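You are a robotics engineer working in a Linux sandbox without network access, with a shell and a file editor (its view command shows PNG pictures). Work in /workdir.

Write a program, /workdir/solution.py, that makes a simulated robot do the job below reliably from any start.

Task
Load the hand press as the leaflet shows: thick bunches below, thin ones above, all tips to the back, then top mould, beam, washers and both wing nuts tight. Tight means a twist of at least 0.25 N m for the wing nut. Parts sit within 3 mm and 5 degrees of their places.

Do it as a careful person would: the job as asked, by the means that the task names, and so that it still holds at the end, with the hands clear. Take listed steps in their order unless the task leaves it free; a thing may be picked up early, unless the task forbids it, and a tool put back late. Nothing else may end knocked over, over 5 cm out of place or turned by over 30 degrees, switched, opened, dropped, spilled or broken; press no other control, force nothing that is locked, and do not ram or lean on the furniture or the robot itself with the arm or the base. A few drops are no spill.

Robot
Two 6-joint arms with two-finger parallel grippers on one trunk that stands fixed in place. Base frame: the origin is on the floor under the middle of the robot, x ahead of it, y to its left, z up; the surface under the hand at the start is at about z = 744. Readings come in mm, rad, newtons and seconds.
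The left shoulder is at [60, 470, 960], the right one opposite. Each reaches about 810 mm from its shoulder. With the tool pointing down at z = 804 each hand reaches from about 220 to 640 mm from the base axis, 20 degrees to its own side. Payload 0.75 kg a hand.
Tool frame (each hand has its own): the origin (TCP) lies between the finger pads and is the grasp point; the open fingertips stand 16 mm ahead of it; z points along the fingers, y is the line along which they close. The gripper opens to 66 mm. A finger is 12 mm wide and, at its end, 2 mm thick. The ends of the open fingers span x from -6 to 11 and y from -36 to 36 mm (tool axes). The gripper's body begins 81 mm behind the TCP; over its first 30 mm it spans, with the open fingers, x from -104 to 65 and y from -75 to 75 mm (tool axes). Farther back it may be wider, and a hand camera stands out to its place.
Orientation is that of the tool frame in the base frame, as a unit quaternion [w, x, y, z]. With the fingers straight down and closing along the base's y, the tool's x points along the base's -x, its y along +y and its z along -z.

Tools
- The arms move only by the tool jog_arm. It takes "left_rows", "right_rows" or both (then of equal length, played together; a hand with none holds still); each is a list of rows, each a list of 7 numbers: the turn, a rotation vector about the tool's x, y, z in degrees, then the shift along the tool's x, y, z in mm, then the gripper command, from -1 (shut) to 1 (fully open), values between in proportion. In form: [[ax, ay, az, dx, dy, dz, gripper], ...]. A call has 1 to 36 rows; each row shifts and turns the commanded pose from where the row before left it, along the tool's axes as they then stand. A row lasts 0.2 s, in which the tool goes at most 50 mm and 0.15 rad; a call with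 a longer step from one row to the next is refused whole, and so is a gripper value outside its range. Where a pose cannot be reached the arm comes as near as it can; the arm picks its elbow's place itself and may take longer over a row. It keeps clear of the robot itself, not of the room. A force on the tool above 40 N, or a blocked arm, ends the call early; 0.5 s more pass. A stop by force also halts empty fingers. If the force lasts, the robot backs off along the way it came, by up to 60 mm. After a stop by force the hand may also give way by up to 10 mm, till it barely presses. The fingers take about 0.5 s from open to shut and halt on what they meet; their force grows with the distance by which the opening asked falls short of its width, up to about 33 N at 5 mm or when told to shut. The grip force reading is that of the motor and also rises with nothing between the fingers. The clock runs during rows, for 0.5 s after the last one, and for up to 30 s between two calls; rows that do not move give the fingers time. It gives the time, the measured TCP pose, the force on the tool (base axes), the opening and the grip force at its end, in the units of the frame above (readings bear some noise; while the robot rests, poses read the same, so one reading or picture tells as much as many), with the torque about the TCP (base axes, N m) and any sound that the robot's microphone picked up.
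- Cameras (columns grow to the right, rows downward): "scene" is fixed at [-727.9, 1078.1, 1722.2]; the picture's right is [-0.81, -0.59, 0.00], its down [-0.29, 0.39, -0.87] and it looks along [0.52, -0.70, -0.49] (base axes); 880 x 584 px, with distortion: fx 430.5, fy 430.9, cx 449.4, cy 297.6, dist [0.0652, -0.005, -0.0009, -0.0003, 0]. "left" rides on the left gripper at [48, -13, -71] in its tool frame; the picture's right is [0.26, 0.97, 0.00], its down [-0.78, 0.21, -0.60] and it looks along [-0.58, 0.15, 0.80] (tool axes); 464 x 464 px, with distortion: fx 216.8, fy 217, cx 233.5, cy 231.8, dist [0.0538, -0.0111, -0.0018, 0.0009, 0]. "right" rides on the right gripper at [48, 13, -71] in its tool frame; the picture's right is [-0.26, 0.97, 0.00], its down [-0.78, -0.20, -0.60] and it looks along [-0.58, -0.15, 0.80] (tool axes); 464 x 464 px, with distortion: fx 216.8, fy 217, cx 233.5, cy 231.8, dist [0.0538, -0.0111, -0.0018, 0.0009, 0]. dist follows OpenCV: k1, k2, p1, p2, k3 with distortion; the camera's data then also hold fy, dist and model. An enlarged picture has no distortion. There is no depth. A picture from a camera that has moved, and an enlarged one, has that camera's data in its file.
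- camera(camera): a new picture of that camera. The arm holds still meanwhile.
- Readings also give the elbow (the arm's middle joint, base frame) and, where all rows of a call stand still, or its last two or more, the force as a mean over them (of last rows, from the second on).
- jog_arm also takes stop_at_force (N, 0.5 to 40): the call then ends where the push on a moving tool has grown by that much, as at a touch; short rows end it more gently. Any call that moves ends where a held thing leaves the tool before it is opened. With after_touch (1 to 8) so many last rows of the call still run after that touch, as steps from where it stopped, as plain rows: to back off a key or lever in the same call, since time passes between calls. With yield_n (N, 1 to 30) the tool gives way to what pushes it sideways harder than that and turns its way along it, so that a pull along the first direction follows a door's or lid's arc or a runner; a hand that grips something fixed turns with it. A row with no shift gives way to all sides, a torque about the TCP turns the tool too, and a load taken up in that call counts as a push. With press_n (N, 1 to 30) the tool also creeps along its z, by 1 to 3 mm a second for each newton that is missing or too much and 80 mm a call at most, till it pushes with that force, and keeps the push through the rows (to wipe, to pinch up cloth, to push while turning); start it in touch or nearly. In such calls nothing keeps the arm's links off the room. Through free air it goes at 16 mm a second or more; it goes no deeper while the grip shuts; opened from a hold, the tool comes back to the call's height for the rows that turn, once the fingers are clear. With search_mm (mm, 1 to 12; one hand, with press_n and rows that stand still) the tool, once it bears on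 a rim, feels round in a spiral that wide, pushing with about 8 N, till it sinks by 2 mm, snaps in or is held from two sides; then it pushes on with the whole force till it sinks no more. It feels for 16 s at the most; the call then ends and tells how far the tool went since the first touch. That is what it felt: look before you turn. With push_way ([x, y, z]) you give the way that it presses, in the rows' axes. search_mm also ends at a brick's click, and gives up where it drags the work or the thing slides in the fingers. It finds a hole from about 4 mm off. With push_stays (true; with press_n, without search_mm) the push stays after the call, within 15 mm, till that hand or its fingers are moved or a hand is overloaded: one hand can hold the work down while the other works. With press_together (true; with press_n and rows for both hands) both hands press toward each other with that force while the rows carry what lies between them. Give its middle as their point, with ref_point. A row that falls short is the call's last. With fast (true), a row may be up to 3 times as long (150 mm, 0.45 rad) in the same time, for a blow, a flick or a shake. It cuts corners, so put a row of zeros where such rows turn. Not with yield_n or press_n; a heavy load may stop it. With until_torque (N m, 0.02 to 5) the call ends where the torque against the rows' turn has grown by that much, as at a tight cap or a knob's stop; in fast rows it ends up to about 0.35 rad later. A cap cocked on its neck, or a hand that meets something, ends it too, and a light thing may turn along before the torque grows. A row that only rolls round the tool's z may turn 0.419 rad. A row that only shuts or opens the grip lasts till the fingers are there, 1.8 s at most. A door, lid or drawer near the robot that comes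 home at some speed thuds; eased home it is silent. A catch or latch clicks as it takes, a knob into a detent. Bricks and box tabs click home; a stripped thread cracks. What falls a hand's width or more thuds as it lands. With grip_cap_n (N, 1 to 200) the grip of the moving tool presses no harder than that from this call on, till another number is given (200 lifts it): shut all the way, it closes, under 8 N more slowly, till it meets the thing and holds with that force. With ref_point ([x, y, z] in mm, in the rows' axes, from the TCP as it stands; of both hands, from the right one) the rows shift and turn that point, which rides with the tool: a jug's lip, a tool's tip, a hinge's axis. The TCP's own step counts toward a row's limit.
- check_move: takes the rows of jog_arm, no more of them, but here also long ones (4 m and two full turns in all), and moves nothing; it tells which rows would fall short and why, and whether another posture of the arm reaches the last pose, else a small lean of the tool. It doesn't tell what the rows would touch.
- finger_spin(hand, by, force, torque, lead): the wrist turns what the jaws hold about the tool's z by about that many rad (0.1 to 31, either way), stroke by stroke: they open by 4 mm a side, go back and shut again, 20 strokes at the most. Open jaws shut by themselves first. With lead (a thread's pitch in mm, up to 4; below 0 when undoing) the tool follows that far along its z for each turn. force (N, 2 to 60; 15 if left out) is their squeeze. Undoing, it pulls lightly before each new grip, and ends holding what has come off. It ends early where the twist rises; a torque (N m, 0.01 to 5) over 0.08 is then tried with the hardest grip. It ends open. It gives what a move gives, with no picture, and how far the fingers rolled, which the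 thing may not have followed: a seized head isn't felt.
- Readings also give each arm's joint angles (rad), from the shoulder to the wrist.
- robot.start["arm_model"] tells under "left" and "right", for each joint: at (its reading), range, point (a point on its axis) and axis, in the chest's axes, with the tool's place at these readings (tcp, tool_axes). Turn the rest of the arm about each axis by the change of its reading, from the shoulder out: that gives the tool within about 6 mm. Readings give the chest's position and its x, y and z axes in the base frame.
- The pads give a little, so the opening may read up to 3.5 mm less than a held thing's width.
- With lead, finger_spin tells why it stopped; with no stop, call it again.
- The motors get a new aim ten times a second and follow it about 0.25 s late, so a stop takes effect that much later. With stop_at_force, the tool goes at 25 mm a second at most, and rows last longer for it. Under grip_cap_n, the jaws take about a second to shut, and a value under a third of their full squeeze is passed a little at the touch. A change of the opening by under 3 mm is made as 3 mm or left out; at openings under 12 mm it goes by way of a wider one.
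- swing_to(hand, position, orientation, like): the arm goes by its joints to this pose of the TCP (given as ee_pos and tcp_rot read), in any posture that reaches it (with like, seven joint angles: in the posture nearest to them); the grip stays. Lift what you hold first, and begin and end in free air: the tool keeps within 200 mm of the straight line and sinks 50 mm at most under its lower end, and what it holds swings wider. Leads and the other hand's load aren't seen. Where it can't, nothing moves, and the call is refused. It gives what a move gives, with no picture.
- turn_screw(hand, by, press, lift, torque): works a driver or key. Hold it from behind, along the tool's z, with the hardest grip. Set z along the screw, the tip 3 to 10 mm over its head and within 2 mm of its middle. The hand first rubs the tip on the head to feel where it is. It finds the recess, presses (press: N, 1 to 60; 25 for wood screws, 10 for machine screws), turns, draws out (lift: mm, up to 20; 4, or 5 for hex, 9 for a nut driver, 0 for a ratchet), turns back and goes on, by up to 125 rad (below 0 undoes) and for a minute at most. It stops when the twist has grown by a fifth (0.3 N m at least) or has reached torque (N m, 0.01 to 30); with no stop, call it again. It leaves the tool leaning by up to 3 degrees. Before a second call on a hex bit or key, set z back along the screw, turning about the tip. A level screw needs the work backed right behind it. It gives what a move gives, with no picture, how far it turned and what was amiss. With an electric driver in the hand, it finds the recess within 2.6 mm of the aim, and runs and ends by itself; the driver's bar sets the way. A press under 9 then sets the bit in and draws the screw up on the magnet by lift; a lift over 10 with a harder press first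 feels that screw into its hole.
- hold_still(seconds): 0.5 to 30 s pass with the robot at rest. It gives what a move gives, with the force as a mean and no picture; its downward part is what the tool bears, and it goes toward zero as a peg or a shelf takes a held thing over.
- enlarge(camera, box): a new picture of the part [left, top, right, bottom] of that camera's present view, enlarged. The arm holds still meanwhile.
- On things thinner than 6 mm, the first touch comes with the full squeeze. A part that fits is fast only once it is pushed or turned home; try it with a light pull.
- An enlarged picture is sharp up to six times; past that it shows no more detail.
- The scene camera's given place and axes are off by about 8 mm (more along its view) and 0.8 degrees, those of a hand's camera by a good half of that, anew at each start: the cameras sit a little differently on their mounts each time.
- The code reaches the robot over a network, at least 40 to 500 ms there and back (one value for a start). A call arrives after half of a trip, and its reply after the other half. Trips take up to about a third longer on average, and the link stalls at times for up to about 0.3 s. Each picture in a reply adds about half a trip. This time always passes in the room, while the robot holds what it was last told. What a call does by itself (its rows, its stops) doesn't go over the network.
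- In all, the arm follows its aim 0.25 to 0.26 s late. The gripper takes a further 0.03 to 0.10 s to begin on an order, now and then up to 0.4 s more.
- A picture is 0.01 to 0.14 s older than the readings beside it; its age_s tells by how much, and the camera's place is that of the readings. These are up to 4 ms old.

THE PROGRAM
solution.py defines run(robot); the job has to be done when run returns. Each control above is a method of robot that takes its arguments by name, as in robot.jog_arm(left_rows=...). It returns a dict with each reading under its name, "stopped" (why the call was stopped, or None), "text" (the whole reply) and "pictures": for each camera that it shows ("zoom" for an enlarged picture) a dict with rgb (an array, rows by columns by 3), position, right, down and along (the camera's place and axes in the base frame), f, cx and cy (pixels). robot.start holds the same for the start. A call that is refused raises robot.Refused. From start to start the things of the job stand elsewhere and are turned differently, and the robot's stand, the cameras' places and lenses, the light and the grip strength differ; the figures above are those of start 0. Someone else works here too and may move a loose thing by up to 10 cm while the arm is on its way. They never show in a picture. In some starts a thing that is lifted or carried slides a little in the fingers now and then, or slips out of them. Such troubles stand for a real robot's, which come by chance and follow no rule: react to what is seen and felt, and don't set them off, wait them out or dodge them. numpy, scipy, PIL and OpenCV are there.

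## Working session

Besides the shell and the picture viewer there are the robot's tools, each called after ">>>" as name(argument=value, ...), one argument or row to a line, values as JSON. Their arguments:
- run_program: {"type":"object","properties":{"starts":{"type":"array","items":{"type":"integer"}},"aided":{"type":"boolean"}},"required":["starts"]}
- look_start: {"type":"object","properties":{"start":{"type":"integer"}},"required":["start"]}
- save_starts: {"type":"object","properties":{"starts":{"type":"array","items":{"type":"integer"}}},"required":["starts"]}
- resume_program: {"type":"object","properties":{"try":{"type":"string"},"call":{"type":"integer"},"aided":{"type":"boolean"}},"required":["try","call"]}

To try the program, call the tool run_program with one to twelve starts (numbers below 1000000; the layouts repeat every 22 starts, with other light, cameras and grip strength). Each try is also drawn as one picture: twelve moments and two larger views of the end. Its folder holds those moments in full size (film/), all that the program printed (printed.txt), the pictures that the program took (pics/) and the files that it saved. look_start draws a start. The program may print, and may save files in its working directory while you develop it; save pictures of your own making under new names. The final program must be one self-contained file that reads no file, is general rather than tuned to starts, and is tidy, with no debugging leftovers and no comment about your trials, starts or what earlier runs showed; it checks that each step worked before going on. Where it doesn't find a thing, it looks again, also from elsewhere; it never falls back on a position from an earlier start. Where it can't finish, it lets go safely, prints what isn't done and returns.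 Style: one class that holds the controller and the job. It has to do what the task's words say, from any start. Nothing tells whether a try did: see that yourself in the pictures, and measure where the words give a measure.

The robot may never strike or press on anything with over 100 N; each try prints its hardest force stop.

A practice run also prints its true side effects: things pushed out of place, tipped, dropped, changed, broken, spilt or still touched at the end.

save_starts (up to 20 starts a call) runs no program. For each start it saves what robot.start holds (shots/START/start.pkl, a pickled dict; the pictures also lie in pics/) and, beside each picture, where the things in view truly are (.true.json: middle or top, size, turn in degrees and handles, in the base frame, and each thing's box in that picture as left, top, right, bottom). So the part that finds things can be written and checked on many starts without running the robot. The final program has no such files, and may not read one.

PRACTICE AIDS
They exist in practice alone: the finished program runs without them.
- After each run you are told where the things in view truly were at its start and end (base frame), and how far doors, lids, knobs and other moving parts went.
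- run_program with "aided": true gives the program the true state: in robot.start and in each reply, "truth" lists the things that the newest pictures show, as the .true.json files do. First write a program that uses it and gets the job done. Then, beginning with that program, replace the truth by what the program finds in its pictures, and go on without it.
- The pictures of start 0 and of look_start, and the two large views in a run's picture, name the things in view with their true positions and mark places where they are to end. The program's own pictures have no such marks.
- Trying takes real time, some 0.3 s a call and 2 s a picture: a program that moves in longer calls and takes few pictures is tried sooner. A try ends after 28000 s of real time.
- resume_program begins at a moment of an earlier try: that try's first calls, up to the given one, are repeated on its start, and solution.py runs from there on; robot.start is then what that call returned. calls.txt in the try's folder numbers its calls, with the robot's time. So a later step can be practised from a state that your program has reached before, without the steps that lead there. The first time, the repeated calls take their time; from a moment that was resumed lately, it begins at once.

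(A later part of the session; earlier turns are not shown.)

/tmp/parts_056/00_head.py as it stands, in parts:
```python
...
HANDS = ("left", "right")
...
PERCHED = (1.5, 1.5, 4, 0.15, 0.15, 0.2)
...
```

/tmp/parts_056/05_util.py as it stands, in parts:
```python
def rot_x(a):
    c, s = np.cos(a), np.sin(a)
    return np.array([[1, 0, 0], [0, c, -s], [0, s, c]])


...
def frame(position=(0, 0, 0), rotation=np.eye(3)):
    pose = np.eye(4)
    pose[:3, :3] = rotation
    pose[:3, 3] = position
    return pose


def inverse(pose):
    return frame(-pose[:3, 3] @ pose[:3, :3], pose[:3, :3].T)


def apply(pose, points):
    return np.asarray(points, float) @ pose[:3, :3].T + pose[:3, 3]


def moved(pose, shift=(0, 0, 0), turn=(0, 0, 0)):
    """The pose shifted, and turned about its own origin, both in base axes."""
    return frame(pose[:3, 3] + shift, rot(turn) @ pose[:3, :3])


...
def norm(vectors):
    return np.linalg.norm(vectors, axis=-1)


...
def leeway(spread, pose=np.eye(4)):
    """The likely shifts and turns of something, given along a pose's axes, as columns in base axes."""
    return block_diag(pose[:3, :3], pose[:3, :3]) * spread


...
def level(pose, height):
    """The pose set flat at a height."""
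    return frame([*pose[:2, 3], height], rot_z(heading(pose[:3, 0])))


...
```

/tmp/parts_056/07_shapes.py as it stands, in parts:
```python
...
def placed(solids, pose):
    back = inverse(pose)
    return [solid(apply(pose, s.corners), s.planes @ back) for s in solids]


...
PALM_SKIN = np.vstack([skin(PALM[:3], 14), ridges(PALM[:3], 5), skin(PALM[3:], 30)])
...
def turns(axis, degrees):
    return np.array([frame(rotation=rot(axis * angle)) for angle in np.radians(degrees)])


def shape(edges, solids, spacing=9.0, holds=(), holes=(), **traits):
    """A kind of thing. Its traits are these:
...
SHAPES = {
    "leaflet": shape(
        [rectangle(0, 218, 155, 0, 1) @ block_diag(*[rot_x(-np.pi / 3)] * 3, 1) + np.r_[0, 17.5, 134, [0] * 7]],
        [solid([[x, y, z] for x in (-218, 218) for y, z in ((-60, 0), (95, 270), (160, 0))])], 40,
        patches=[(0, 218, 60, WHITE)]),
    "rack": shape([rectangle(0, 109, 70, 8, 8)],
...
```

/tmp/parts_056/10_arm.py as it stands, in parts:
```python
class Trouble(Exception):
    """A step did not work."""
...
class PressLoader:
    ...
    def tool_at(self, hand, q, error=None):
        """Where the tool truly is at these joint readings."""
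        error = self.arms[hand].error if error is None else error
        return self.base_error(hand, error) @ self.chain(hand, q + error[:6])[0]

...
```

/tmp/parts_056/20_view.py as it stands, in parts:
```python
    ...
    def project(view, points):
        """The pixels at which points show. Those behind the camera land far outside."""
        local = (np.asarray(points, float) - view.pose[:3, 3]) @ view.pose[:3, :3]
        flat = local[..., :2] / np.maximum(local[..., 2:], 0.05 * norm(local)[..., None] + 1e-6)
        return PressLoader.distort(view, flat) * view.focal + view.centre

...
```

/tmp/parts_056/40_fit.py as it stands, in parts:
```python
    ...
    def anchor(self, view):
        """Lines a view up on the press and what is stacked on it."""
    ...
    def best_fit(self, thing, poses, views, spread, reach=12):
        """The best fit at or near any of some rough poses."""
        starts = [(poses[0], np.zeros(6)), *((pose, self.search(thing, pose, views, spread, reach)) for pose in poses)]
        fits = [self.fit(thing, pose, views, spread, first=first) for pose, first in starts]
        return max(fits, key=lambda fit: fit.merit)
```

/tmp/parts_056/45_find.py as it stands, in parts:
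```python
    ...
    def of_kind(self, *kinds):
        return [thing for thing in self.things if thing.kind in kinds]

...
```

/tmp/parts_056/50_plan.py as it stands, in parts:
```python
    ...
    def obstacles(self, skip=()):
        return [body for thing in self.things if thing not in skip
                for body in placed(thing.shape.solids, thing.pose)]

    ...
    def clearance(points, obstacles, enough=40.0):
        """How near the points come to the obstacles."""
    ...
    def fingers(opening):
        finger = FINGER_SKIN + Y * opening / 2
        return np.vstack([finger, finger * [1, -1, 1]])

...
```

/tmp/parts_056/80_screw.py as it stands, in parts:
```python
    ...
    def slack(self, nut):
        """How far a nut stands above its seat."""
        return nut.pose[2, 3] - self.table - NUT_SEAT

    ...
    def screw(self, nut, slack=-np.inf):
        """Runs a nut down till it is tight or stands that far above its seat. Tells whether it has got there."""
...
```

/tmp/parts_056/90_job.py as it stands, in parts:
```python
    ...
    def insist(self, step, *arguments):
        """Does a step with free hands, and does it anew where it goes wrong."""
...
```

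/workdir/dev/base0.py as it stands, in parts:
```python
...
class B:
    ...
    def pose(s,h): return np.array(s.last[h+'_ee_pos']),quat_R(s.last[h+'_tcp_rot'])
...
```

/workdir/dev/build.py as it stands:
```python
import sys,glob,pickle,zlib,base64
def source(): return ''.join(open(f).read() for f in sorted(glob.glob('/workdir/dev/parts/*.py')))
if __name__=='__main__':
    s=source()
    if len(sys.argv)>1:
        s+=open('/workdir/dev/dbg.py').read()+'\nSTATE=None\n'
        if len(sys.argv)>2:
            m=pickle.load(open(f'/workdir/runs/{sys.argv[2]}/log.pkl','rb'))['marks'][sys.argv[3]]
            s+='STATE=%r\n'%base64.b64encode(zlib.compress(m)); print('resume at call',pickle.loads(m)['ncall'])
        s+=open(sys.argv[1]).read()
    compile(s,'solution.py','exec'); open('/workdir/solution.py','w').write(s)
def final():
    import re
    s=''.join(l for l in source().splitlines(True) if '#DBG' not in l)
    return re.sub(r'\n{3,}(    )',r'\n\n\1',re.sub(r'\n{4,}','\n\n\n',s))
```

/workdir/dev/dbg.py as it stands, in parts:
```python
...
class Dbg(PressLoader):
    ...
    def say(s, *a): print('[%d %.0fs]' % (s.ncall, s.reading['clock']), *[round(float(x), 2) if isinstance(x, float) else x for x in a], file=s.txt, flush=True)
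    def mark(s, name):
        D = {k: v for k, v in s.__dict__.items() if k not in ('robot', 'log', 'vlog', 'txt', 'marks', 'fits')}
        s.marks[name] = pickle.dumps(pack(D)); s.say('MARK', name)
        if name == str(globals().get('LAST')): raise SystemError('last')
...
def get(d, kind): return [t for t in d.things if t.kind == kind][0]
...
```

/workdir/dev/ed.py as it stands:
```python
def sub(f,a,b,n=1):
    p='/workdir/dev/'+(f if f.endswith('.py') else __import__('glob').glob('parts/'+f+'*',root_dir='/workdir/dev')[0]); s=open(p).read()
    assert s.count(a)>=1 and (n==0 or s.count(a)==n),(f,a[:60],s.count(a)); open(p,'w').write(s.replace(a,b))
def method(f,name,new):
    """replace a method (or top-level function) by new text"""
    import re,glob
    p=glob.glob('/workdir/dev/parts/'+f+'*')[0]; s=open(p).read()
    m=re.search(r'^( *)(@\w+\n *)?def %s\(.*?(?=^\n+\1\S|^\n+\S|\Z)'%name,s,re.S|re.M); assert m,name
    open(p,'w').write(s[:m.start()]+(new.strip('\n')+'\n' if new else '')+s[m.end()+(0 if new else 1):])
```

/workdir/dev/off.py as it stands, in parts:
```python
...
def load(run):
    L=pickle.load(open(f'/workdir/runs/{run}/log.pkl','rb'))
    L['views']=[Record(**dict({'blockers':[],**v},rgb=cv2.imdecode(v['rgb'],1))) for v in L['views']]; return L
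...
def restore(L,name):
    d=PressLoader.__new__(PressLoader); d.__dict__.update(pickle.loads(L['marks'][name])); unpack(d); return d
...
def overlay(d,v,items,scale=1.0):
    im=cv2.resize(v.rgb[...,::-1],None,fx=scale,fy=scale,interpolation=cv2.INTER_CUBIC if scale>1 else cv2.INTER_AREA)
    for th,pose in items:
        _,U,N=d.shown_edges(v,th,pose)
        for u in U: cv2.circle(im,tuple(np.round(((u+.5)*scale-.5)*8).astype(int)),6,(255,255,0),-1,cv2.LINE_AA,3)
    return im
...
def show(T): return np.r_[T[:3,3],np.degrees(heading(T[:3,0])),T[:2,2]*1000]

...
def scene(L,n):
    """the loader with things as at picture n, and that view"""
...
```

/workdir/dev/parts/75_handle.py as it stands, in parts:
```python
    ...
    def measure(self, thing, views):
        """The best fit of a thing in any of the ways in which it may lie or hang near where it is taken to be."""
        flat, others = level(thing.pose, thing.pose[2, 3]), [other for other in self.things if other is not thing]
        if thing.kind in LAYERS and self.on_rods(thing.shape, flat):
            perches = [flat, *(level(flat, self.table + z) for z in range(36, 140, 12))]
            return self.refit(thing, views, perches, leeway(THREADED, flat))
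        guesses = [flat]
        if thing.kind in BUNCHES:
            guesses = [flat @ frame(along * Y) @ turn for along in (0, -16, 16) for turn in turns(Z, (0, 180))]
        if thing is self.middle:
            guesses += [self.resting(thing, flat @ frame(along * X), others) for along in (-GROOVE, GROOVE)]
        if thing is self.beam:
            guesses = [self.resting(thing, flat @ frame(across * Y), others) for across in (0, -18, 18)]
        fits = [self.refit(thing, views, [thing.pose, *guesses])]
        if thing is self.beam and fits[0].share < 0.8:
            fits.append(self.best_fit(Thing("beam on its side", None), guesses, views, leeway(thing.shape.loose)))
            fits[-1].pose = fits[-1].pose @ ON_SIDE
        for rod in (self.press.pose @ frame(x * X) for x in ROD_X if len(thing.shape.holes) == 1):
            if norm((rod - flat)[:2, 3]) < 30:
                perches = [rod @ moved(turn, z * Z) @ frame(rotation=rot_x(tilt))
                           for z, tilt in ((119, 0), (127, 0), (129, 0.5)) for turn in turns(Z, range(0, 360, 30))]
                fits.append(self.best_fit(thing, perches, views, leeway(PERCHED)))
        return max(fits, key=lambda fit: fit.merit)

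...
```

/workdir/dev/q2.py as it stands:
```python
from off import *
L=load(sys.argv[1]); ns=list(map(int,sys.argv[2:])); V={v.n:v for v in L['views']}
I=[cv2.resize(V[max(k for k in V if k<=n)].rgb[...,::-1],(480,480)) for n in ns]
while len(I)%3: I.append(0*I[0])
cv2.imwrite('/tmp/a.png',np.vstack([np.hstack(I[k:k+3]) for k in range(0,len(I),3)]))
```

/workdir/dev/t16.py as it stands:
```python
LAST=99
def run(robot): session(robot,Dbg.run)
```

View /tmp/a.png

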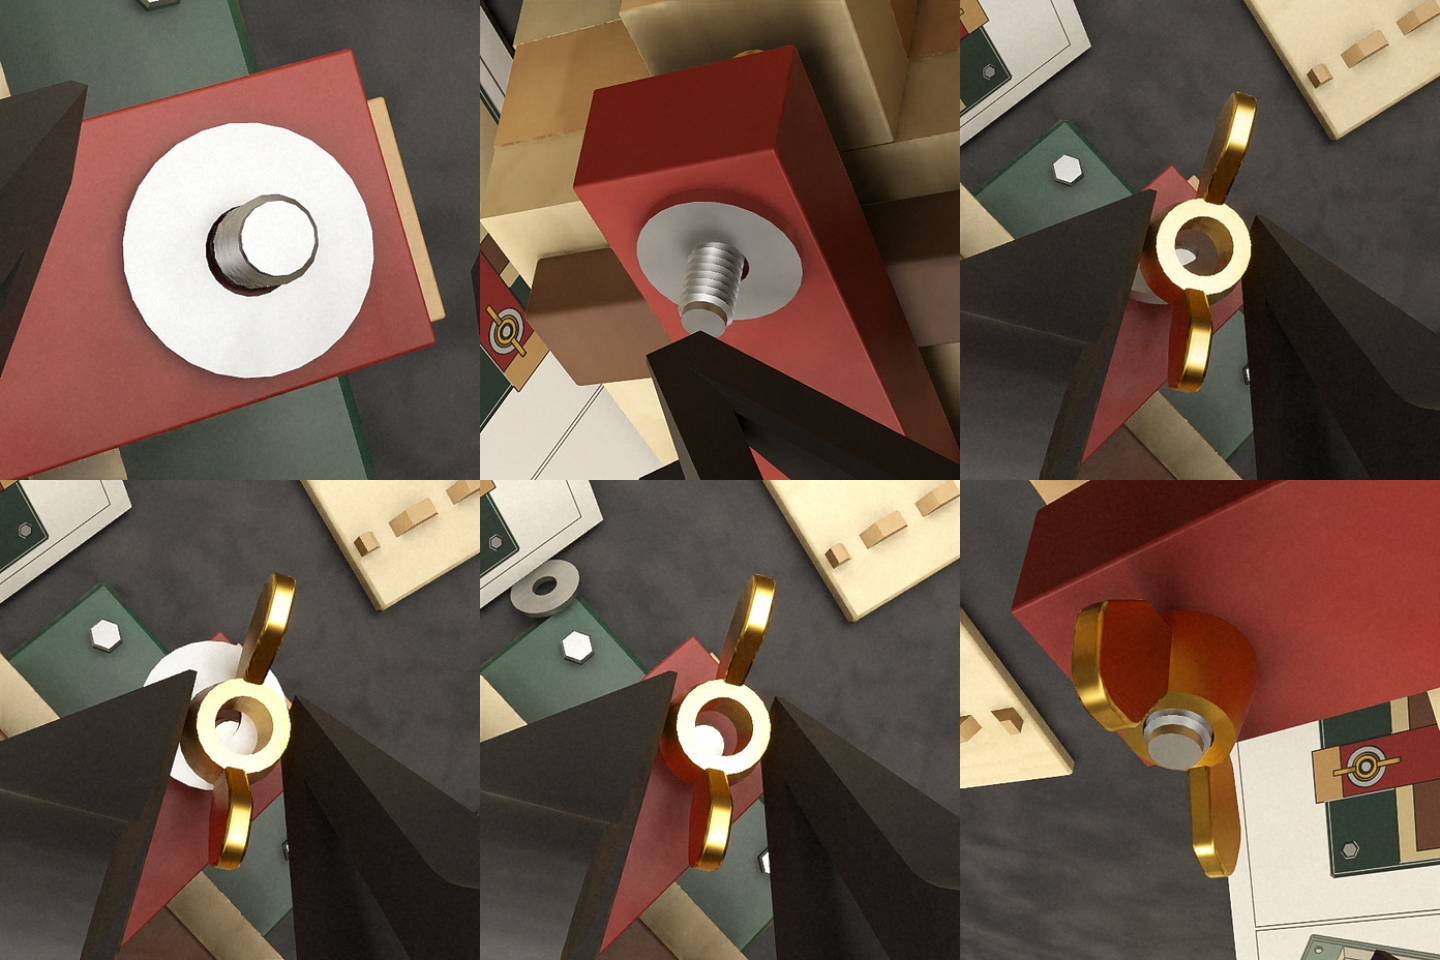

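```bash
cd /workdir/dev && ./py q2.py 056_start79 830 836 840; cat > z1.py <<'EOF'
from off import *
L=load('056_start79')
d=restore(L,'18')
for e in L['log']:
    if 825<=e['n']<=843 and e['name']=='jog_arm':
        T=inverse(d.press.pose)@d.tool_at('left',e['q']['left'])
        print(e['n'],T[:3,3],e['r'].get('left_opening'),e['r'].get('left_wrist_force'),e['r']['clock'])
print(T[:3,:3])
EOF
./py z1.py
```

```text
825 [126.41  -6.42 181.36] 19.2 [-12.2, 10.5, 1.1] 1885.4
826 [123.33  -2.69 158.82] 19.2 [-0.6, 1.2, 3.1] 1886.9
827 [125.26  -4.28 156.79] 19.2 [19.1, -15.6, -3.9] 1888.2
828 [125.09  -4.16 156.78] 19.0 [18.4, -15.6, -3.4] 1893.1
831 [124.27  -3.49 149.21] 19.0 [-15.9, 12.5, 0.2] 1894.7
832 [123.25  -4.93 147.83] 19.0 [18.2, -14.9, -4.1] 1895.8
833 [123.92  -4.42 150.25] 19.0 [-13.3, 12.7, -0.1] 1896.8
834 [125.05  -3.47 147.57] 19.0 [-7.3, 6.1, 5.4] 1898.7
837 [125.17  -6.47 153.33] 19.0 [17.9, -15.6, -3.9] 1900.4
838 [123.48  -5.13 152.74] 19.0 [-12.6, 10.3, -0.6] 1901.4
841 [125.53  -5.44 149.23] 19.0 [-14.9, 11.1, 0.3] 1903.1
842 [124.9   -4.76 149.07] 19.0 [4.5, -2.9, -3.4] 1904.1
843 [126.17  -4.28 145.11] 19.0 [5.3, -4.8, 6.9] 1906.0
[[ 0.58  0.58  0.56]
 [ 0.44 -0.81  0.38]
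 [ 0.68  0.03 -0.73]]
```

View /tmp/a.png

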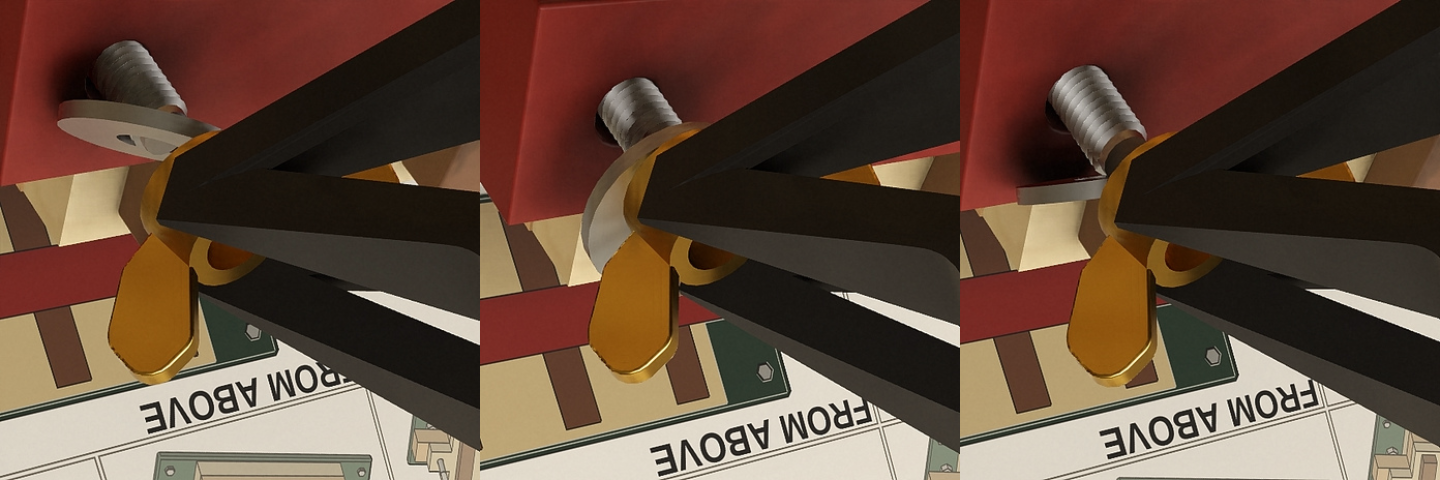

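```bash
cd /workdir/dev && cat > z1.py <<'EOF'
from off import *
L=load('056_start79')
d=restore(L,'18'); P=apply(d.press.pose,[131,0,120]); I=[]
print([show(inverse(d.press.pose)@t.pose)[:3] for t in d.of_kind('washer','wing nut')])
for v in L['views']:
    if 692<v.n<829:
        u=d.project(v,P)
        if np.all(u>5) and np.all(u<v.rgb.shape[0]-5):
            r=int(40*v.focal[0]/norm(v.pose[:3,3]-P)); print(v.n,v.hand,r)
            I.append(cv2.resize(cv2.getRectSubPix(v.rgb[...,::-1].copy(),(2*r,2*r),tuple(map(float,u))),(240,240),interpolation=cv2.INTER_CUBIC))
if I: cv2.imwrite('/tmp/a.png',np.hstack(I[:6]))
last=None
for e in L['log']:
    if 688<=e['n']<=828 and e['name']=='jog_arm':
        for h in HANDS:
            T=inverse(d.press.pose)@d.tool_at(h,e['q'][h]); F=apply(T,np.vstack([d.fingers(e['r'][h+'_opening']),PALM_SKIN])); g=norm(F-[131,0,118]).min()
            if g<60: print(e['n'],h,round(g),T[:3,3],e['r'][h+'_opening'])
EOF
./py z1.py;  W=130 ./lr 056_start79 692 828 | grep -E "ODD|STOPPED.* N"; ls ../runs/056_start79/film | head -20; grep -E "MARK 1[678]" ../runs/056_start79/log.txt
```

```text
[array([130.15,  -0.37, 116.  ]), array([-131.41,   -0.67,  116.  ]), array([-421.85, -284.06,    0.34]), array([-131.  ,    0.  ,  119.19])]
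688 left 13 [126.48  -8.19 132.82] 26.5
689 left 19 [124.54  -8.14 130.93] 39.6
690 left 32 [123.84  -6.53 157.51] 39.6
693 left 32 [123.83  -6.61 157.42] 39.6
825 left 51 [126.41  -6.42 181.36] 19.2
826 left 29 [123.33  -2.69 158.82] 19.2
827 left 28 [125.26  -4.28 156.79] 19.2
828 left 28 [125.09  -4.16 156.78] 19.0
00_0s.png
01_52s.png
02_168s.png
03_273s.png
04_431s.png
05_679s.png
06_1046s.png
07_1292s.png
08_1595s.png
09_1967s.png
10_2568s.png
11_3156s.png
[656 1412s] MARK 16
[692 1486s] MARK 17
[796 1828s] MARK 18
```

```bash
cd /workdir/dev && cat > z1.py <<'EOF'
from off import *
L=load('056_start79')
d=restore(L,'18'); beam=placed(d.beam.shape.solids,d.beam.pose); wash=placed(SHAPES['washer'].solids,d.of_kind('washer')[1].pose)
for e in L['log']:
    if 694<=e['n']<=824 and e['name']=='jog_arm':
        for h in HANDS:
            T=d.tool_at(h,e['q'][h]); F=apply(T,np.vstack([d.fingers(e['r'][h+'_opening']),PALM_SKIN])); g=d.clearance(F,beam); w=d.clearance(F,wash)
            if g<6: print(e['n'],h,round(g,1),round(w,1),e['r'][h+'_opening'],e['r'][h+'_wrist_force'])
EOF
./py z1.py;  W=130 ./lr 056_start79 722 800 | grep -E "stroke"; ./py q2.py 056_start79 726 774 788 796 799 800
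```

```text
779 left 5.5 3.0 18.5 [0.7, -0.3, 4.2]
782 left 5.6 3.1 18.0 [13.9, -3.8, -0.7]
783 left 4.8 2.3 18.0 [5.2, -3.0, 1.9]
784 left 4.7 17.6 65.6 [4.7, -2.4, -1.7]
790 left 5.2 17.7 65.6 [2.2, -1.3, 4.1]
791 left 1.2 -1.1 27.0 [1.4, 0.1, 1.8]
793 left 5.4 2.9 18.2 [9.0, -3.3, 9.0]
794 left 2.9 16.8 65.6 [-2.5, 0.3, 3.1]
[739] stroke left 1 lag 66.0 [34 0 30] 344 44.9 18.2 386 6.93 False
[750] stroke left 1 lag 40.0 [34 0 30] 344 18.5 18.0 360 5.43 False
[761] stroke left 1 lag 40.0 [34 0 30] 344 18.5 17.9 360 3.93 False
[772] stroke left 1 lag 40.0 [34 0 30] 344 18.4 17.9 360 2.43 False
[786] stroke left 1 lag 41.0 [34 0 30] 344 18.5 18.0 360 0.97 False
[796] stroke left 1 lag 4.0 [0 0 0] 44 27.0 18.2 24 0.69 False
```

View /tmp/a.png

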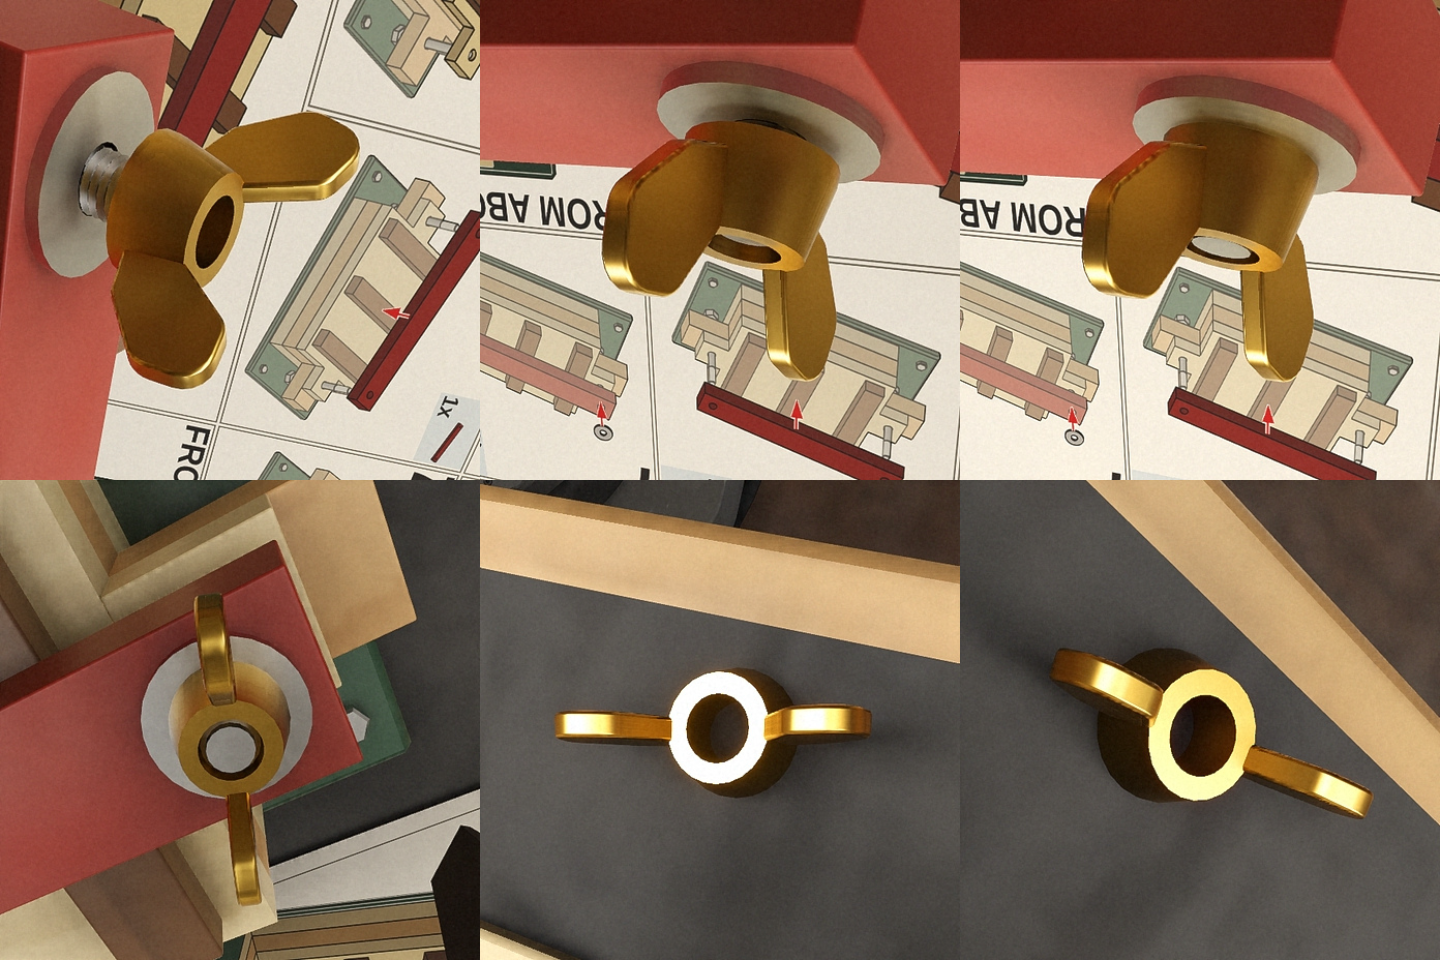

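```bash
cd /workdir && cat > solution.py <<'EOF'
def run(robot):
    r = robot.camera(camera="scene")
    print([(t["centre"], t["tilt"]) for t in r["truth"] if "washer" in t["name"]])
EOF
```

```text
(no output)
```

>>> resume_program(
  try="056_start79",
  call=796,
  aided=true,
)

```text
start 79: the program ran to its end; ended at 1829 s after 1 calls; force stops 0; side effects: none; picture: runs/057_start79/film.png
truly, at the start (base frame, mm): middle mould middle [340.0, 139.0, 752.0], turned -80.0 degrees; top mould middle [656.0, 517.0, 756.0], turned 179.0 degrees; press beam middle [396.0, 503.0, 749.0], turned -79.0 degrees; thick bunch middle [625.0, -141.0, 757.0], turned -5.0 degrees; thick bunch middle [622.0, -177.0, 757.0], turned -5.0 degrees; thick bunch middle [619.0, -213.0, 757.0], turned 175.0 degrees; thick bunch middle [620.0, -377.0, 754.0], turned 92.0 degrees; thick bunch middle [613.0, -284.0, 757.0], turned -5.0 degrees; thick bunch middle [463.0, -388.0, 749.0], turned -162.0 degrees; thin bunch middle [381.0, -101.0, 755.0], turned 179.0 degrees; thin bunch middle [380.0, -137.0, 755.0], turned -1.0 degrees; thin bunch middle [380.0, -173.0, 755.0], turned -1.0 degrees; thin bunch middle [379.0, -209.0, 755.0], turned 179.0 degrees; thin bunch middle [378.0, -245.0, 755.0], turned -1.0 degrees; thin bunch middle [306.0, -342.0, 747.0], turned 157.0 degrees; press washer middle [302.0, 463.0, 756.0], turned -88.0 degrees
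truly, at the end (base frame, mm): middle mould middle [542.0, 142.0, 788.0], turned -85.0 degrees; top mould middle [542.0, 143.0, 818.0], turned -85.0 degrees; press beam middle [544.0, 141.0, 845.0], turned 96.0 degrees; thin bunch middle [534.0, 229.0, 801.0], turned 5.0 degrees; thin bunch middle [541.0, 159.0, 801.0], turned 5.0 degrees; press washer middle [558.0, 11.0, 868.0], turned -2.0 degrees; press washer middle [531.0, 272.0, 856.0], turned 119.0 degrees; wing nut middle [531.0, 272.0, 870.0], turned 168.0 degrees; wing nut middle [222.0, 535.0, 751.0], turned -72.0 degrees; hand press leaflet middle [740.0, 172.0, 872.0], turned -86.0 degrees; wing nut board middle [300.0, 503.0, 749.0], turned -88.0 degrees; thin bunch board middle [379.0, -190.0, 746.0], turned -91.0 degrees
[([558.0, 11.0, 868.0], 52)]
```

>>> resume_program(
  try="056_start79",
  call=790,
  aided=true,
)

```text
start 79: the program ran to its end; ended at 1819 s after 1 calls; force stops 0; side effects: none; picture: runs/058_start79/film.png
truly, at the start (base frame, mm): middle mould middle [340.0, 139.0, 752.0], turned -80.0 degrees; top mould middle [656.0, 517.0, 756.0], turned 179.0 degrees; press beam middle [396.0, 503.0, 749.0], turned -79.0 degrees; thick bunch middle [625.0, -141.0, 757.0], turned -5.0 degrees; thick bunch middle [622.0, -177.0, 757.0], turned -5.0 degrees; thick bunch middle [619.0, -213.0, 757.0], turned 175.0 degrees; thick bunch middle [620.0, -377.0, 754.0], turned 92.0 degrees; thick bunch middle [613.0, -284.0, 757.0], turned -5.0 degrees; thick bunch middle [463.0, -388.0, 749.0], turned -162.0 degrees; thin bunch middle [381.0, -101.0, 755.0], turned 179.0 degrees; thin bunch middle [380.0, -137.0, 755.0], turned -1.0 degrees; thin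 bunch middle [380.0, -173.0, 755.0], turned -1.0 degrees; thin bunch middle [379.0, -209.0, 755.0], turned 179.0 degrees; thin bunch middle [378.0, -245.0, 755.0], turned -1.0 degrees; thin bunch middle [306.0, -342.0, 747.0], turned 157.0 degrees; press washer middle [302.0, 463.0, 756.0], turned -88.0 degrees
truly, at the end (base frame, mm): middle mould middle [542.0, 142.0, 788.0], turned -85.0 degrees; top mould middle [542.0, 143.0, 818.0], turned -85.0 degrees; press beam middle [544.0, 142.0, 845.0], turned 95.0 degrees; thin bunch middle [534.0, 229.0, 801.0], turned 5.0 degrees; thin bunch middle [541.0, 159.0, 801.0], turned 5.0 degrees; press washer middle [555.0, 12.0, 856.0], turned -2.0 degrees; press washer middle [530.0, 273.0, 856.0], turned 118.0 degrees; wing nut middle [531.0, 272.0, 871.0], turned -168.0 degrees; wing nut middle [222.0, 535.0, 751.0], turned -72.0 degrees; hand press leaflet middle [740.0, 172.0, 872.0], turned -86.0 degrees; wing nut board middle [300.0, 503.0, 749.0], turned -88.0 degrees; thin bunch board middle [379.0, -190.0, 746.0], turned -91.0 degrees
[([555.0, 12.0, 856.0], 0)]
```

```bash
cd /workdir/dev; cat parts/90_job.py | sed -n 36,112p; grep -n -B3 -A12 "self.settle(hand, tools\[0\]" parts/80_screw.py;  W=150 ./lr 056_start76 1350 1364
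```

```text
        views = [self.zoom(hand, apply(meant, shape.skin), 14) for hand in HANDS]
        fit = self.refit(thing, views, spread=leeway(THREADED if thing.kind in LAYERS else shape.loose, meant))
        miss = apply(fit.pose, shape.skin) - apply(meant, shape.skin)
        self.say('SEAT', thing.kind, fit.share, fit.met, miss[:, 2].max(), mm(gap(meant, fit.pose) @ leeway(1, self.press.pose)))  #DBG
        if not self.convincing(thing, fit, 0.2, 0.5) or max(miss[:, 2].max(), norm(miss.mean(0)[:2])) > TOLERANCE:
            thing.pose = fit.pose
            raise Trouble(f"the {thing.kind} is not in its place")
        if thing.kind not in BUNCHES:
            thing.pose = level(fit.pose, meant[2, 3])

    def next_thing(self, kind):
        """The topmost thing of a kind that is still to be loaded. Looks round if none is known."""
        loose = [thing for thing in self.of_kind(kind) if not thing.done]
        if not loose:
            fits = self.find_small(Thing(kind, None), self.look_round(), self.bench_grid(2), 1)
            if not fits:
                raise Trouble(f"a {kind} is nowhere to be seen")
            loose = [Thing(kind, fits[0].pose)]
            self.things += loose
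        return max(loose, key=lambda thing: thing.middle[2])

    def load(self, thing, goal):
        """Brings a thing to its place in the press."""
        if not any(self.advance(thing, goal) for _ in range(5)):
            raise Trouble(f"the {thing.kind} does not get to its place")
        if thing.kind == "wing nut":
            if not self.screw(thing, 0.6):
                raise Trouble("the wing nut does not go down its rod")
        else:
            self.check_seat(thing)
        thing.done = True

    def tighten(self):
        """Tightens both nuts, and then the first once more, as the second may have drawn the beam down."""
        first, second = self.of_kind("wing nut")
        tight = {nut for nut in (first, second, first) if self.insist(self.screw, nut)}
        if len(tight) < 2:
            raise Trouble("a wing nut cannot be felt to be tight")

    def withdraw(self):
        for hand in HANDS:
            self.park(hand)

    def insist(self, step, *arguments):
        """Does a step with free hands, and does it anew where it goes wrong."""
        self.mishaps = []
        for attempts_left in range(PATIENCE, -1, -1):
            try:
                for hand in HANDS:
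                    self.let_go(hand)
                return step(*arguments)
            except FAILURES as trouble:
                self.say('TROUBLE', trouble)  #DBG
                self.mishaps += [self.tool(hand) for hand in HANDS]
                if not attempts_left:
                    raise trouble

    def run(self):
        """Does the leaflet's steps in their order, or as many of them as it can."""
        to_do = [(kind, frame((x, 0, height))) for kind, places, height in STEPS for x in places]
        to_do = to_do[max(0, sum(t.done for t in self.things) - 1):]  #DBG
        try:
            self.things or (  #DBG
            self.take_stock(self.insist(self.look_round))
            , self.mark('0'))  #DBG
            while to_do:
                kind, place = to_do[0]
                self.insist(self.load, self.insist(self.next_thing, kind), self.press.pose @ place)
                to_do.pop(0)
                self.mark(str(19 - len(to_do)))  #DBG
            self.tighten()
            print("The press is loaded and both wing nuts are tight.")
        except FAILURES as trouble:
            undone = "".join(f"loading {count} x {kind}, " for kind, count in Counter(k for k, _ in to_do).items())
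            print(f"Stopped: {trouble}. Not done: {undone}tightening the wing nuts.")
        try:
            self.insist(self.withdraw)
128-                          for angle, pose in zip(angles, sweep.poses) if 0 <= angle <= most])
129-        self.park(OTHER[hand])
130-        self.approach(hand, self.solve(hand, moved(tools[0], (HOVER - before) * Z), sweep.flex))
131:        self.settle(hand, tools[0], 2, 1.5, 4)
132-        firm = before < 0.7
133-        self.set_grip(hand, 0 if sweep.by_wing else 13 if firm else 16, 1, grip_cap_n=200 if firm else 14)
134-        lag = np.degrees(wrap(heading(nut.pose[:3, 0]) - sweep.yaws[first] - 0.7, np.pi) + 0.7).round()  #DBG
135-        o = self.opening(hand)  #DBG
136-        tight = self.twist(hand, nut, frame(-Z) @ tools)
137-        o2 = self.opening(hand)  #DBG
138-        self.set_grip(hand, OPEN, 1, grip_cap_n=200)
139-        self.lift(hand)
140-        try:
141-            self.read_nut(hand, nut)
142-        except Trouble:
143-            self.face(hand, nut, 120)
[1350] tw -0.09 0.22 14.3 1.04 [-10 -13 -1] [11.1, -10.7, 4.1]
[1351] tw -0.13 0.28 14.6 1.08 [-11 -12 -1] [8.0, -8.7, 4.6]
[1352] tw -0.16 0.26 15.0 1.08 [-12 -11 -2] [6.1, -8.1, 5.1]
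[1353] tw -0.19 0.33 15.6 1.11 [-13 -10 -2] [2.6, -7.5, 5.7]
[1354] tw -0.22 0.41 15.6 1.13 [-14 -8 -2] [-2.2, -4.9, 7.2]
[1355] tw -0.25 0.46 16.0 1.11 [-15 -7 -1] [-16.0, 2.5, 3.8]
[1356] tw -0.28 0.53 17.3 1.11 [-16 -6 -2] [-3.5, -2.6, 10.5]
[1357] tw -0.32 0.58 18.7 1.12 [-16 -6 -2] [-9.2, -0.6, 15.6]
[1358] tw -0.35 0.69 18.0 1.12 [-18 -5 -2] [-31.2, 9.8, 16.4]
[1359] STOPPED stopped in row 3 (left hand):  at 51 N
[1359] tw -0.38 0.02 11.9 1.12 [-21 -6 -0] [-4.3, 1.1, 1.1]
[1360] STOPPED stopped in row 4 (left hand):  at 61 N
[1360] tw -0.4 0.11 11.9 1.12 [-22 -5 -1] [-7.0, 3.1, -0.5]
[1363] nut 0.86 42 [0.1 0 0.5 0.6 3.6 1072.6] 118.58
[1363] stroke left 1 lag -3.0 [38 8 40] 348 17.3 11.9 116 -0.18 False
```

```bash
cd /workdir/dev && cat > /tmp/e.py <<'EOF'
import sys; sys.path.insert(0,'/workdir/dev')
from ed import *
sub('90','''            if not self.screw(thing, 0.6):
                raise Trouble("the wing nut does not go down its rod")
''','''            self.run_down(thing, 5)
''')
method('90','tighten','''
    def check_washer(self, goal):
        """Makes sure that the washer under a nut's place still lies flat, and loads it anew if not."""
        washer = min(self.of_kind("washer"), key=lambda thing: norm(thing.middle - goal[:3, 3]))
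        self.insist(self.load, washer, level(goal, washer.pose[2, 3]))

    def run_down(self, nut, slack):
        if not self.screw(nut, slack):
            raise Trouble("the wing nut does not go down its rod")

    def tighten(self):
        """Runs both nuts down, tightens both, and then the first again, as the second may have drawn the beam down.

        Neither goes down before both are on: a touch on one end of the beam would flick up a bare washer at the other.
        """
        first, second = self.of_kind("wing nut")
        for nut in (first, second):
            self.insist(self.run_down, nut, 0.6)
        self.mark('20')  #DBG
        tight = {nut for nut in (first, second, first) if self.insist(self.screw, nut)}
        self.say('SLACK', self.slack(first), self.slack(second))  #DBG
        if len(tight) < 2:
            raise Trouble("a wing nut cannot be felt to be tight")
        if min(self.slack(first), self.slack(second)) < -1.3:
            raise Trouble("a wing nut sits too low to have its washer under it")
''')
sub('90','''                kind, place = to_do[0]
''','''                kind, place = to_do[0]
                if kind == "wing nut":
                    self.check_washer(self.press.pose @ place)
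''')
EOF
python3 /tmp/e.py; for r in ../runs/0{46,49,51,52,56}_start*; do grep "stroke.*True" $r/log.txt | awk '{print $(NF-1)}'; done | sort -n | head -8 | tr '\n' ' '; python3 build.py t16.py 056_start79 18
```

```text
-2.29 -2.12 -1.68 -1.49 -1.35 -1.25 -1.12 -1.09 resume at call 796
```

>>> resume_program(
  try="056_start79",
  call=796,
)

```text
start 79: the program ran to its end; ended at 3905 s after 884 calls; force stops 0; side effects: none; picture: runs/059_start79/film.png
truly, at the start (base frame, mm): middle mould middle [340.0, 139.0, 752.0], turned -80.0 degrees; top mould middle [656.0, 517.0, 756.0], turned 179.0 degrees; press beam middle [396.0, 503.0, 749.0], turned -79.0 degrees; thick bunch middle [625.0, -141.0, 757.0], turned -5.0 degrees; thick bunch middle [622.0, -177.0, 757.0], turned -5.0 degrees; thick bunch middle [619.0, -213.0, 757.0], turned 175.0 degrees; thick bunch middle [620.0, -377.0, 754.0], turned 92.0 degrees; thick bunch middle [613.0, -284.0, 757.0], turned -5.0 degrees; thick bunch middle [463.0, -388.0, 749.0], turned -162.0 degrees; thin bunch middle [381.0, -101.0, 755.0], turned 179.0 degrees; thin bunch middle [380.0, -137.0, 755.0], turned -1.0 degrees; thin bunch middle [380.0, -173.0, 755.0], turned -1.0 degrees; thin bunch middle [379.0, -209.0, 755.0], turned 179.0 degrees; thin bunch middle [378.0, -245.0, 755.0], turned -1.0 degrees; thin bunch middle [306.0, -342.0, 747.0], turned 157.0 degrees; press washer middle [302.0, 463.0, 756.0], turned -88.0 degrees
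truly, at the end (base frame, mm): middle mould middle [542.0, 142.0, 788.0], turned -85.0 degrees; top mould middle [542.0, 143.0, 818.0], turned -85.0 degrees; press beam middle [543.0, 141.0, 845.0], turned 96.0 degrees; press washer middle [562.0, 8.0, 869.0], turned 28.0 degrees; press washer middle [530.0, 272.0, 856.0], turned 119.0 degrees; wing nut middle [531.0, 272.0, 870.0], turned 168.0 degrees; wing nut middle [222.0, 535.0, 751.0], turned -72.0 degrees; wing nut board middle [300.0, 503.0, 749.0], turned -88.0 degrees; thin bunch board middle [379.0, -190.0, 746.0], turned -91.0 degrees
Stopped: the washer is nowhere to be seen. Not done: loading 1 x wing nut, tightening the wing nuts.
```

```bash
cd /workdir/dev && for r in ../runs/0{46,49,51,52,56}_start*; do grep "stroke.*True" $r/log.txt | awk -v r=${r##*/} '{print $(NF-1), r, $1}'; done | sort -n | head -6 | tr '\n' ' '; echo; W=110 ./lg 059_start79 | head -30; ./py q2.py 059_start79 799 801 806
```

```text
-2.29 056_start69 [1264 -2.12 056_start79 [1337 -1.68 056_start79 [1381 -1.49 046_start29 [1138 -1.35 049_start32 [1332 -1.25 049_start32 [1217 
[800] inspect washer 0.43 31 [-0.22 -3.02 8.19] 45.47
[806] inspect washer 0.52 47 [4.43 -1.44 15.08] 45.39
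[842] inspect washer 0.37 19 [0.63 -0.57 4.79] 51.2
[879] inspect washer 0.36 15 [0.52 -1.06 3.57] 51.78
[879] TROUBLE the washer is nowhere to be seen
[884] inspect washer 0.52 45 [4.51 -1.63 14.94] 46.26
[890] inspect washer 0.52 47 [4.52 -1.44 14.66] 45.79
[926] inspect washer 0.53 48 [4.54 -1.46 14.79] 44.89
[963] inspect washer 0.69 62 [0.77 -0.76 11.65] 42.49
[963] plan right 69.23 True [9.1 0 8.25] [554.4 13.9 866.8 80.9 671.3 -275.6]
[968] hover 0.94 15 [0.04 -0.34 -0.8] [15.62 -38.42]
[973] at grasp [0.66 -0.11 5.41 0 0 0]
[974] shut 14.6 32.7
[974] TROUBLE the fingers missed the washer
[984] inspect washer 0.0 0 [-0.45 0.16 -7.89] 45.33
[990] inspect washer 0.45 25 [-0.1 -2.02 6.9] 44.58
[1026] inspect washer 0.52 29 [-0.33 -2.16 6.9] 44.72
[1063] inspect washer 0.43 24 [-0.21 -1.96 6.07] 44.76
[1063] TROUBLE the washer is nowhere to be seen
[1068] inspect washer 0.39 14 [1.98 0 -3.76] 48.1
[1074] inspect washer 0.39 22 [1.67 -0.95 4.87] 47.3
[1110] inspect washer 0.43 24 [3.13 -1.32 4.73] 47.57
[1147] inspect washer 0.41 23 [2.97 -1.56 4.38] 47.06
[1147] TROUBLE the washer is nowhere to be seen
[1153] inspect washer 0.5 28 [-0.2 -2.12 6.22] 46.33
[1161] inspect washer 0.24 7 [-3.18 -2.41 -13.21] 46.82
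[1199] inspect washer 0.41 23 [-0.19 -2.1 6.13] 46.82
[1238] inspect washer 0.49 28 [0.19 -1.92 6.84] 47.8
[1238] TROUBLE the washer is nowhere to be seen
[1245] inspect washer 0.43 23 [-0.76 -0.97 2.88] 54.81
```

View /tmp/a.png

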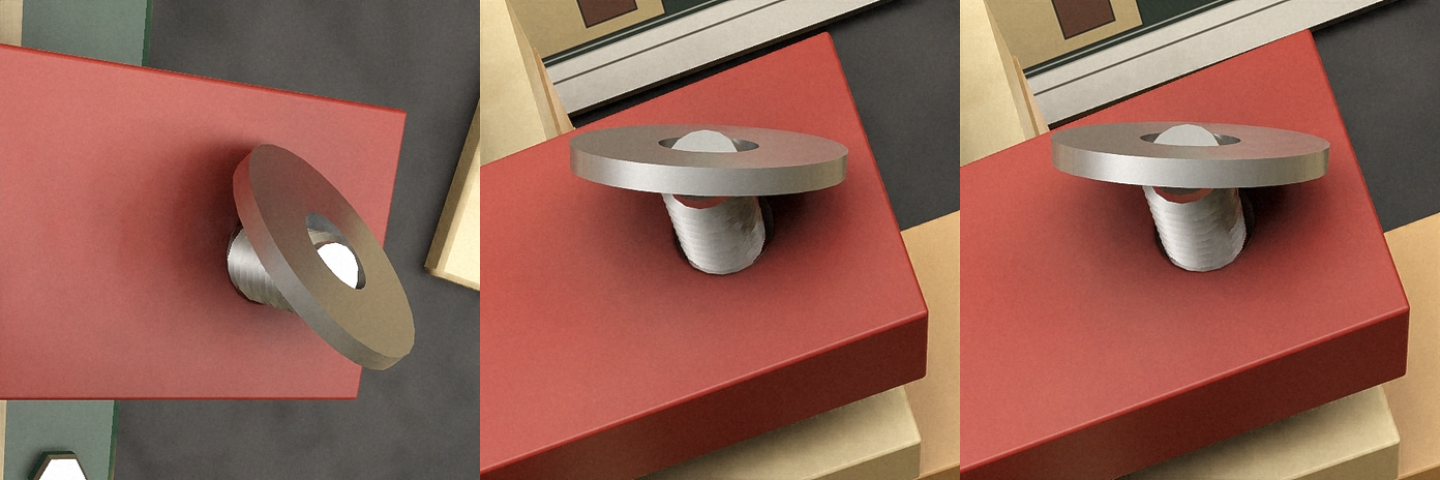

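```bash
cd /workdir/dev && cat > z1.py <<'EOF'
from off import *
L=load('059_start79'); N=[v.n for v in L['views']]; I=[]
for n in (800,806,842,963,984,1026,1068,1153):
    d,v=scene(L,n); _,u=scene(L,N[N.index(n)-1]); V=[u,v]
    for w in V: d.anchor(w)
    th=min(d.of_kind('washer'),key=lambda t:t.pose[1,3]); th.screens=d.obstacles([th]); rod=d.press.pose@frame(131*X); o=str(n)
    for matt in (True,False):
        th.matt=matt
        P=[rod @ moved(turn, z * Z) @ frame((0,-3*tilt,0),rot_x(tilt)) for z, tilt in ((119, 0), (127, 0), (129, 0.5),(129,0.9)) for turn in turns(Z, range(0, 360, 30))]
        f=d.best_fit(th,P,V,leeway(PERCHED)); o+=' | %.2f %d %s'%(f.share,f.met,show(inverse(rod)@f.pose)[[0,1,2,4,5]].round(1))
    print(o)
    if n in (800,963,984): I+=[overlay(d,w,[(th,f.pose)],240/w.rgb.shape[0]) for w in V]
cv2.imwrite('/tmp/a.png',np.hstack(I))
EOF
./py z1.py | sed -E 's/ +/ /g'
```

```text
Traceback (most recent call last):
  File "/workdir/dev/z1.py", line 4, in <module>
    d,v=scene(L,n); _,u=scene(L,N[N.index(n)-1]); V=[u,v]
        ~~~~~^^^^^
  File "/workdir/dev/off.py", line 52, in scene
    d=restore(L,list(L['marks'])[0]); v=[v for v in L['views'] if v.n==n][0]; v=Record(**vars(v)); d.prepare(v)
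                ~~~~~~~~~~~~~~~~^^^
IndexError: list index out of range
```

View /tmp/a.png

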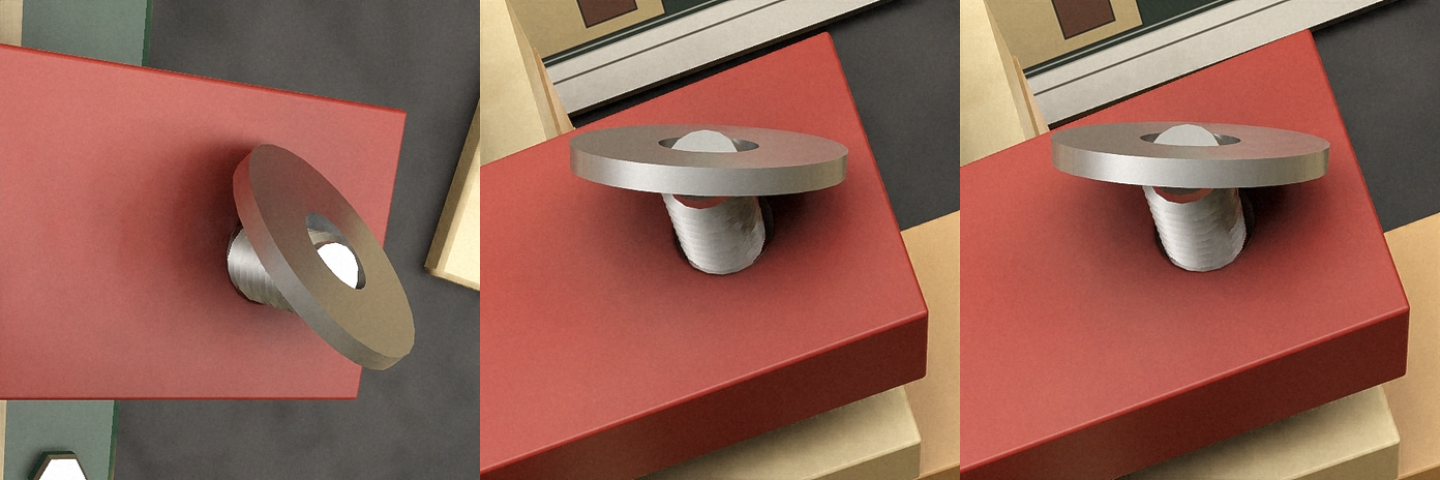

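```bash
cd /workdir/dev && sed -i "s/^L=load('059_start79');/L=load('059_start79'); L['marks']=pickle.load(open('..\/runs\/056_start79\/log.pkl','rb'))['marks'];/" z1.py && ./py z1.py | sed -E 's/ +/ /g'
```

```text
800 | 0.17 4 [ -0.3 -1. 117.9 222.7 239.2] | 0.93 86 [ 0.4 1.3 127.8 352.7 705.1]
806 | 0.24 9 [ -3.6 -0.5 128.5 362.6 793.7] | 0.96 88 [ 0.3 1.4 127.8 355.2 704.9]
842 | 0.46 18 [ 0.6 2.1 137.8 20.9 776.9] | 0.96 88 [ 0.4 1.4 127.8 352.6 705.2]
963 | 0.13 2 [ -1.7 -0.4 117.8 21.1 203.3] | 0.91 86 [ 0.4 1.4 127.8 353.8 704. ]
984 | 0.15 3 [ 2.9 4.1 116.1 96.2 473.2] | 0.43 13 [ 1.9 -3.4 115.4 751.6 -112.5]
1026 | 0.14 3 [ 2.9 4.2 116.2 89. 464.3] | 0.50 25 [ 0.3 4.2 130.2 -912.6 -240.3]
1068 | 0.15 4 [ 0.1 -0.4 123.7 -389.8 593.5] | 0.43 21 [ 2.2 3.8 127.4 -851.9 -439.5]
1153 | 0.11 2 [ 3.6 2.6 116.1 319.2 439.7] | 0.52 26 [ 0.3 3.8 130.5 -898.7 -263.5]
```

```bash
cd /workdir/dev && cat > /tmp/e.py <<'EOF'
import sys; sys.path.insert(0,'/workdir/dev')
from ed import *
sub('90','''        if min(self.slack(first), self.slack(second)) < -1.3:
            raise Trouble("a wing nut sits too low to have its washer under it")
''','')
sub('75','''@ frame(rotation=rot_x(tilt))
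                           for z, tilt in ((119, 0), (127, 0), (129, 0.5)) for turn in turns(Z, range(0, 360, 30))]
''','''@ frame(-3 * tilt * Y, rot_x(tilt))
                           for z, tilt in ((119, 0), (127, 0), (129, 0.5), (129, 0.9), (129, 1.3))
                           for turn in turns(Z, range(0, 360, 30))]
''')
EOF
python3 /tmp/e.py; python3 build.py t16.py 056_start79 18;  sed -i 's/^LAST=99/LAST=19; CAP=960/' ../solution.py
```

```text
resume at call 796
```

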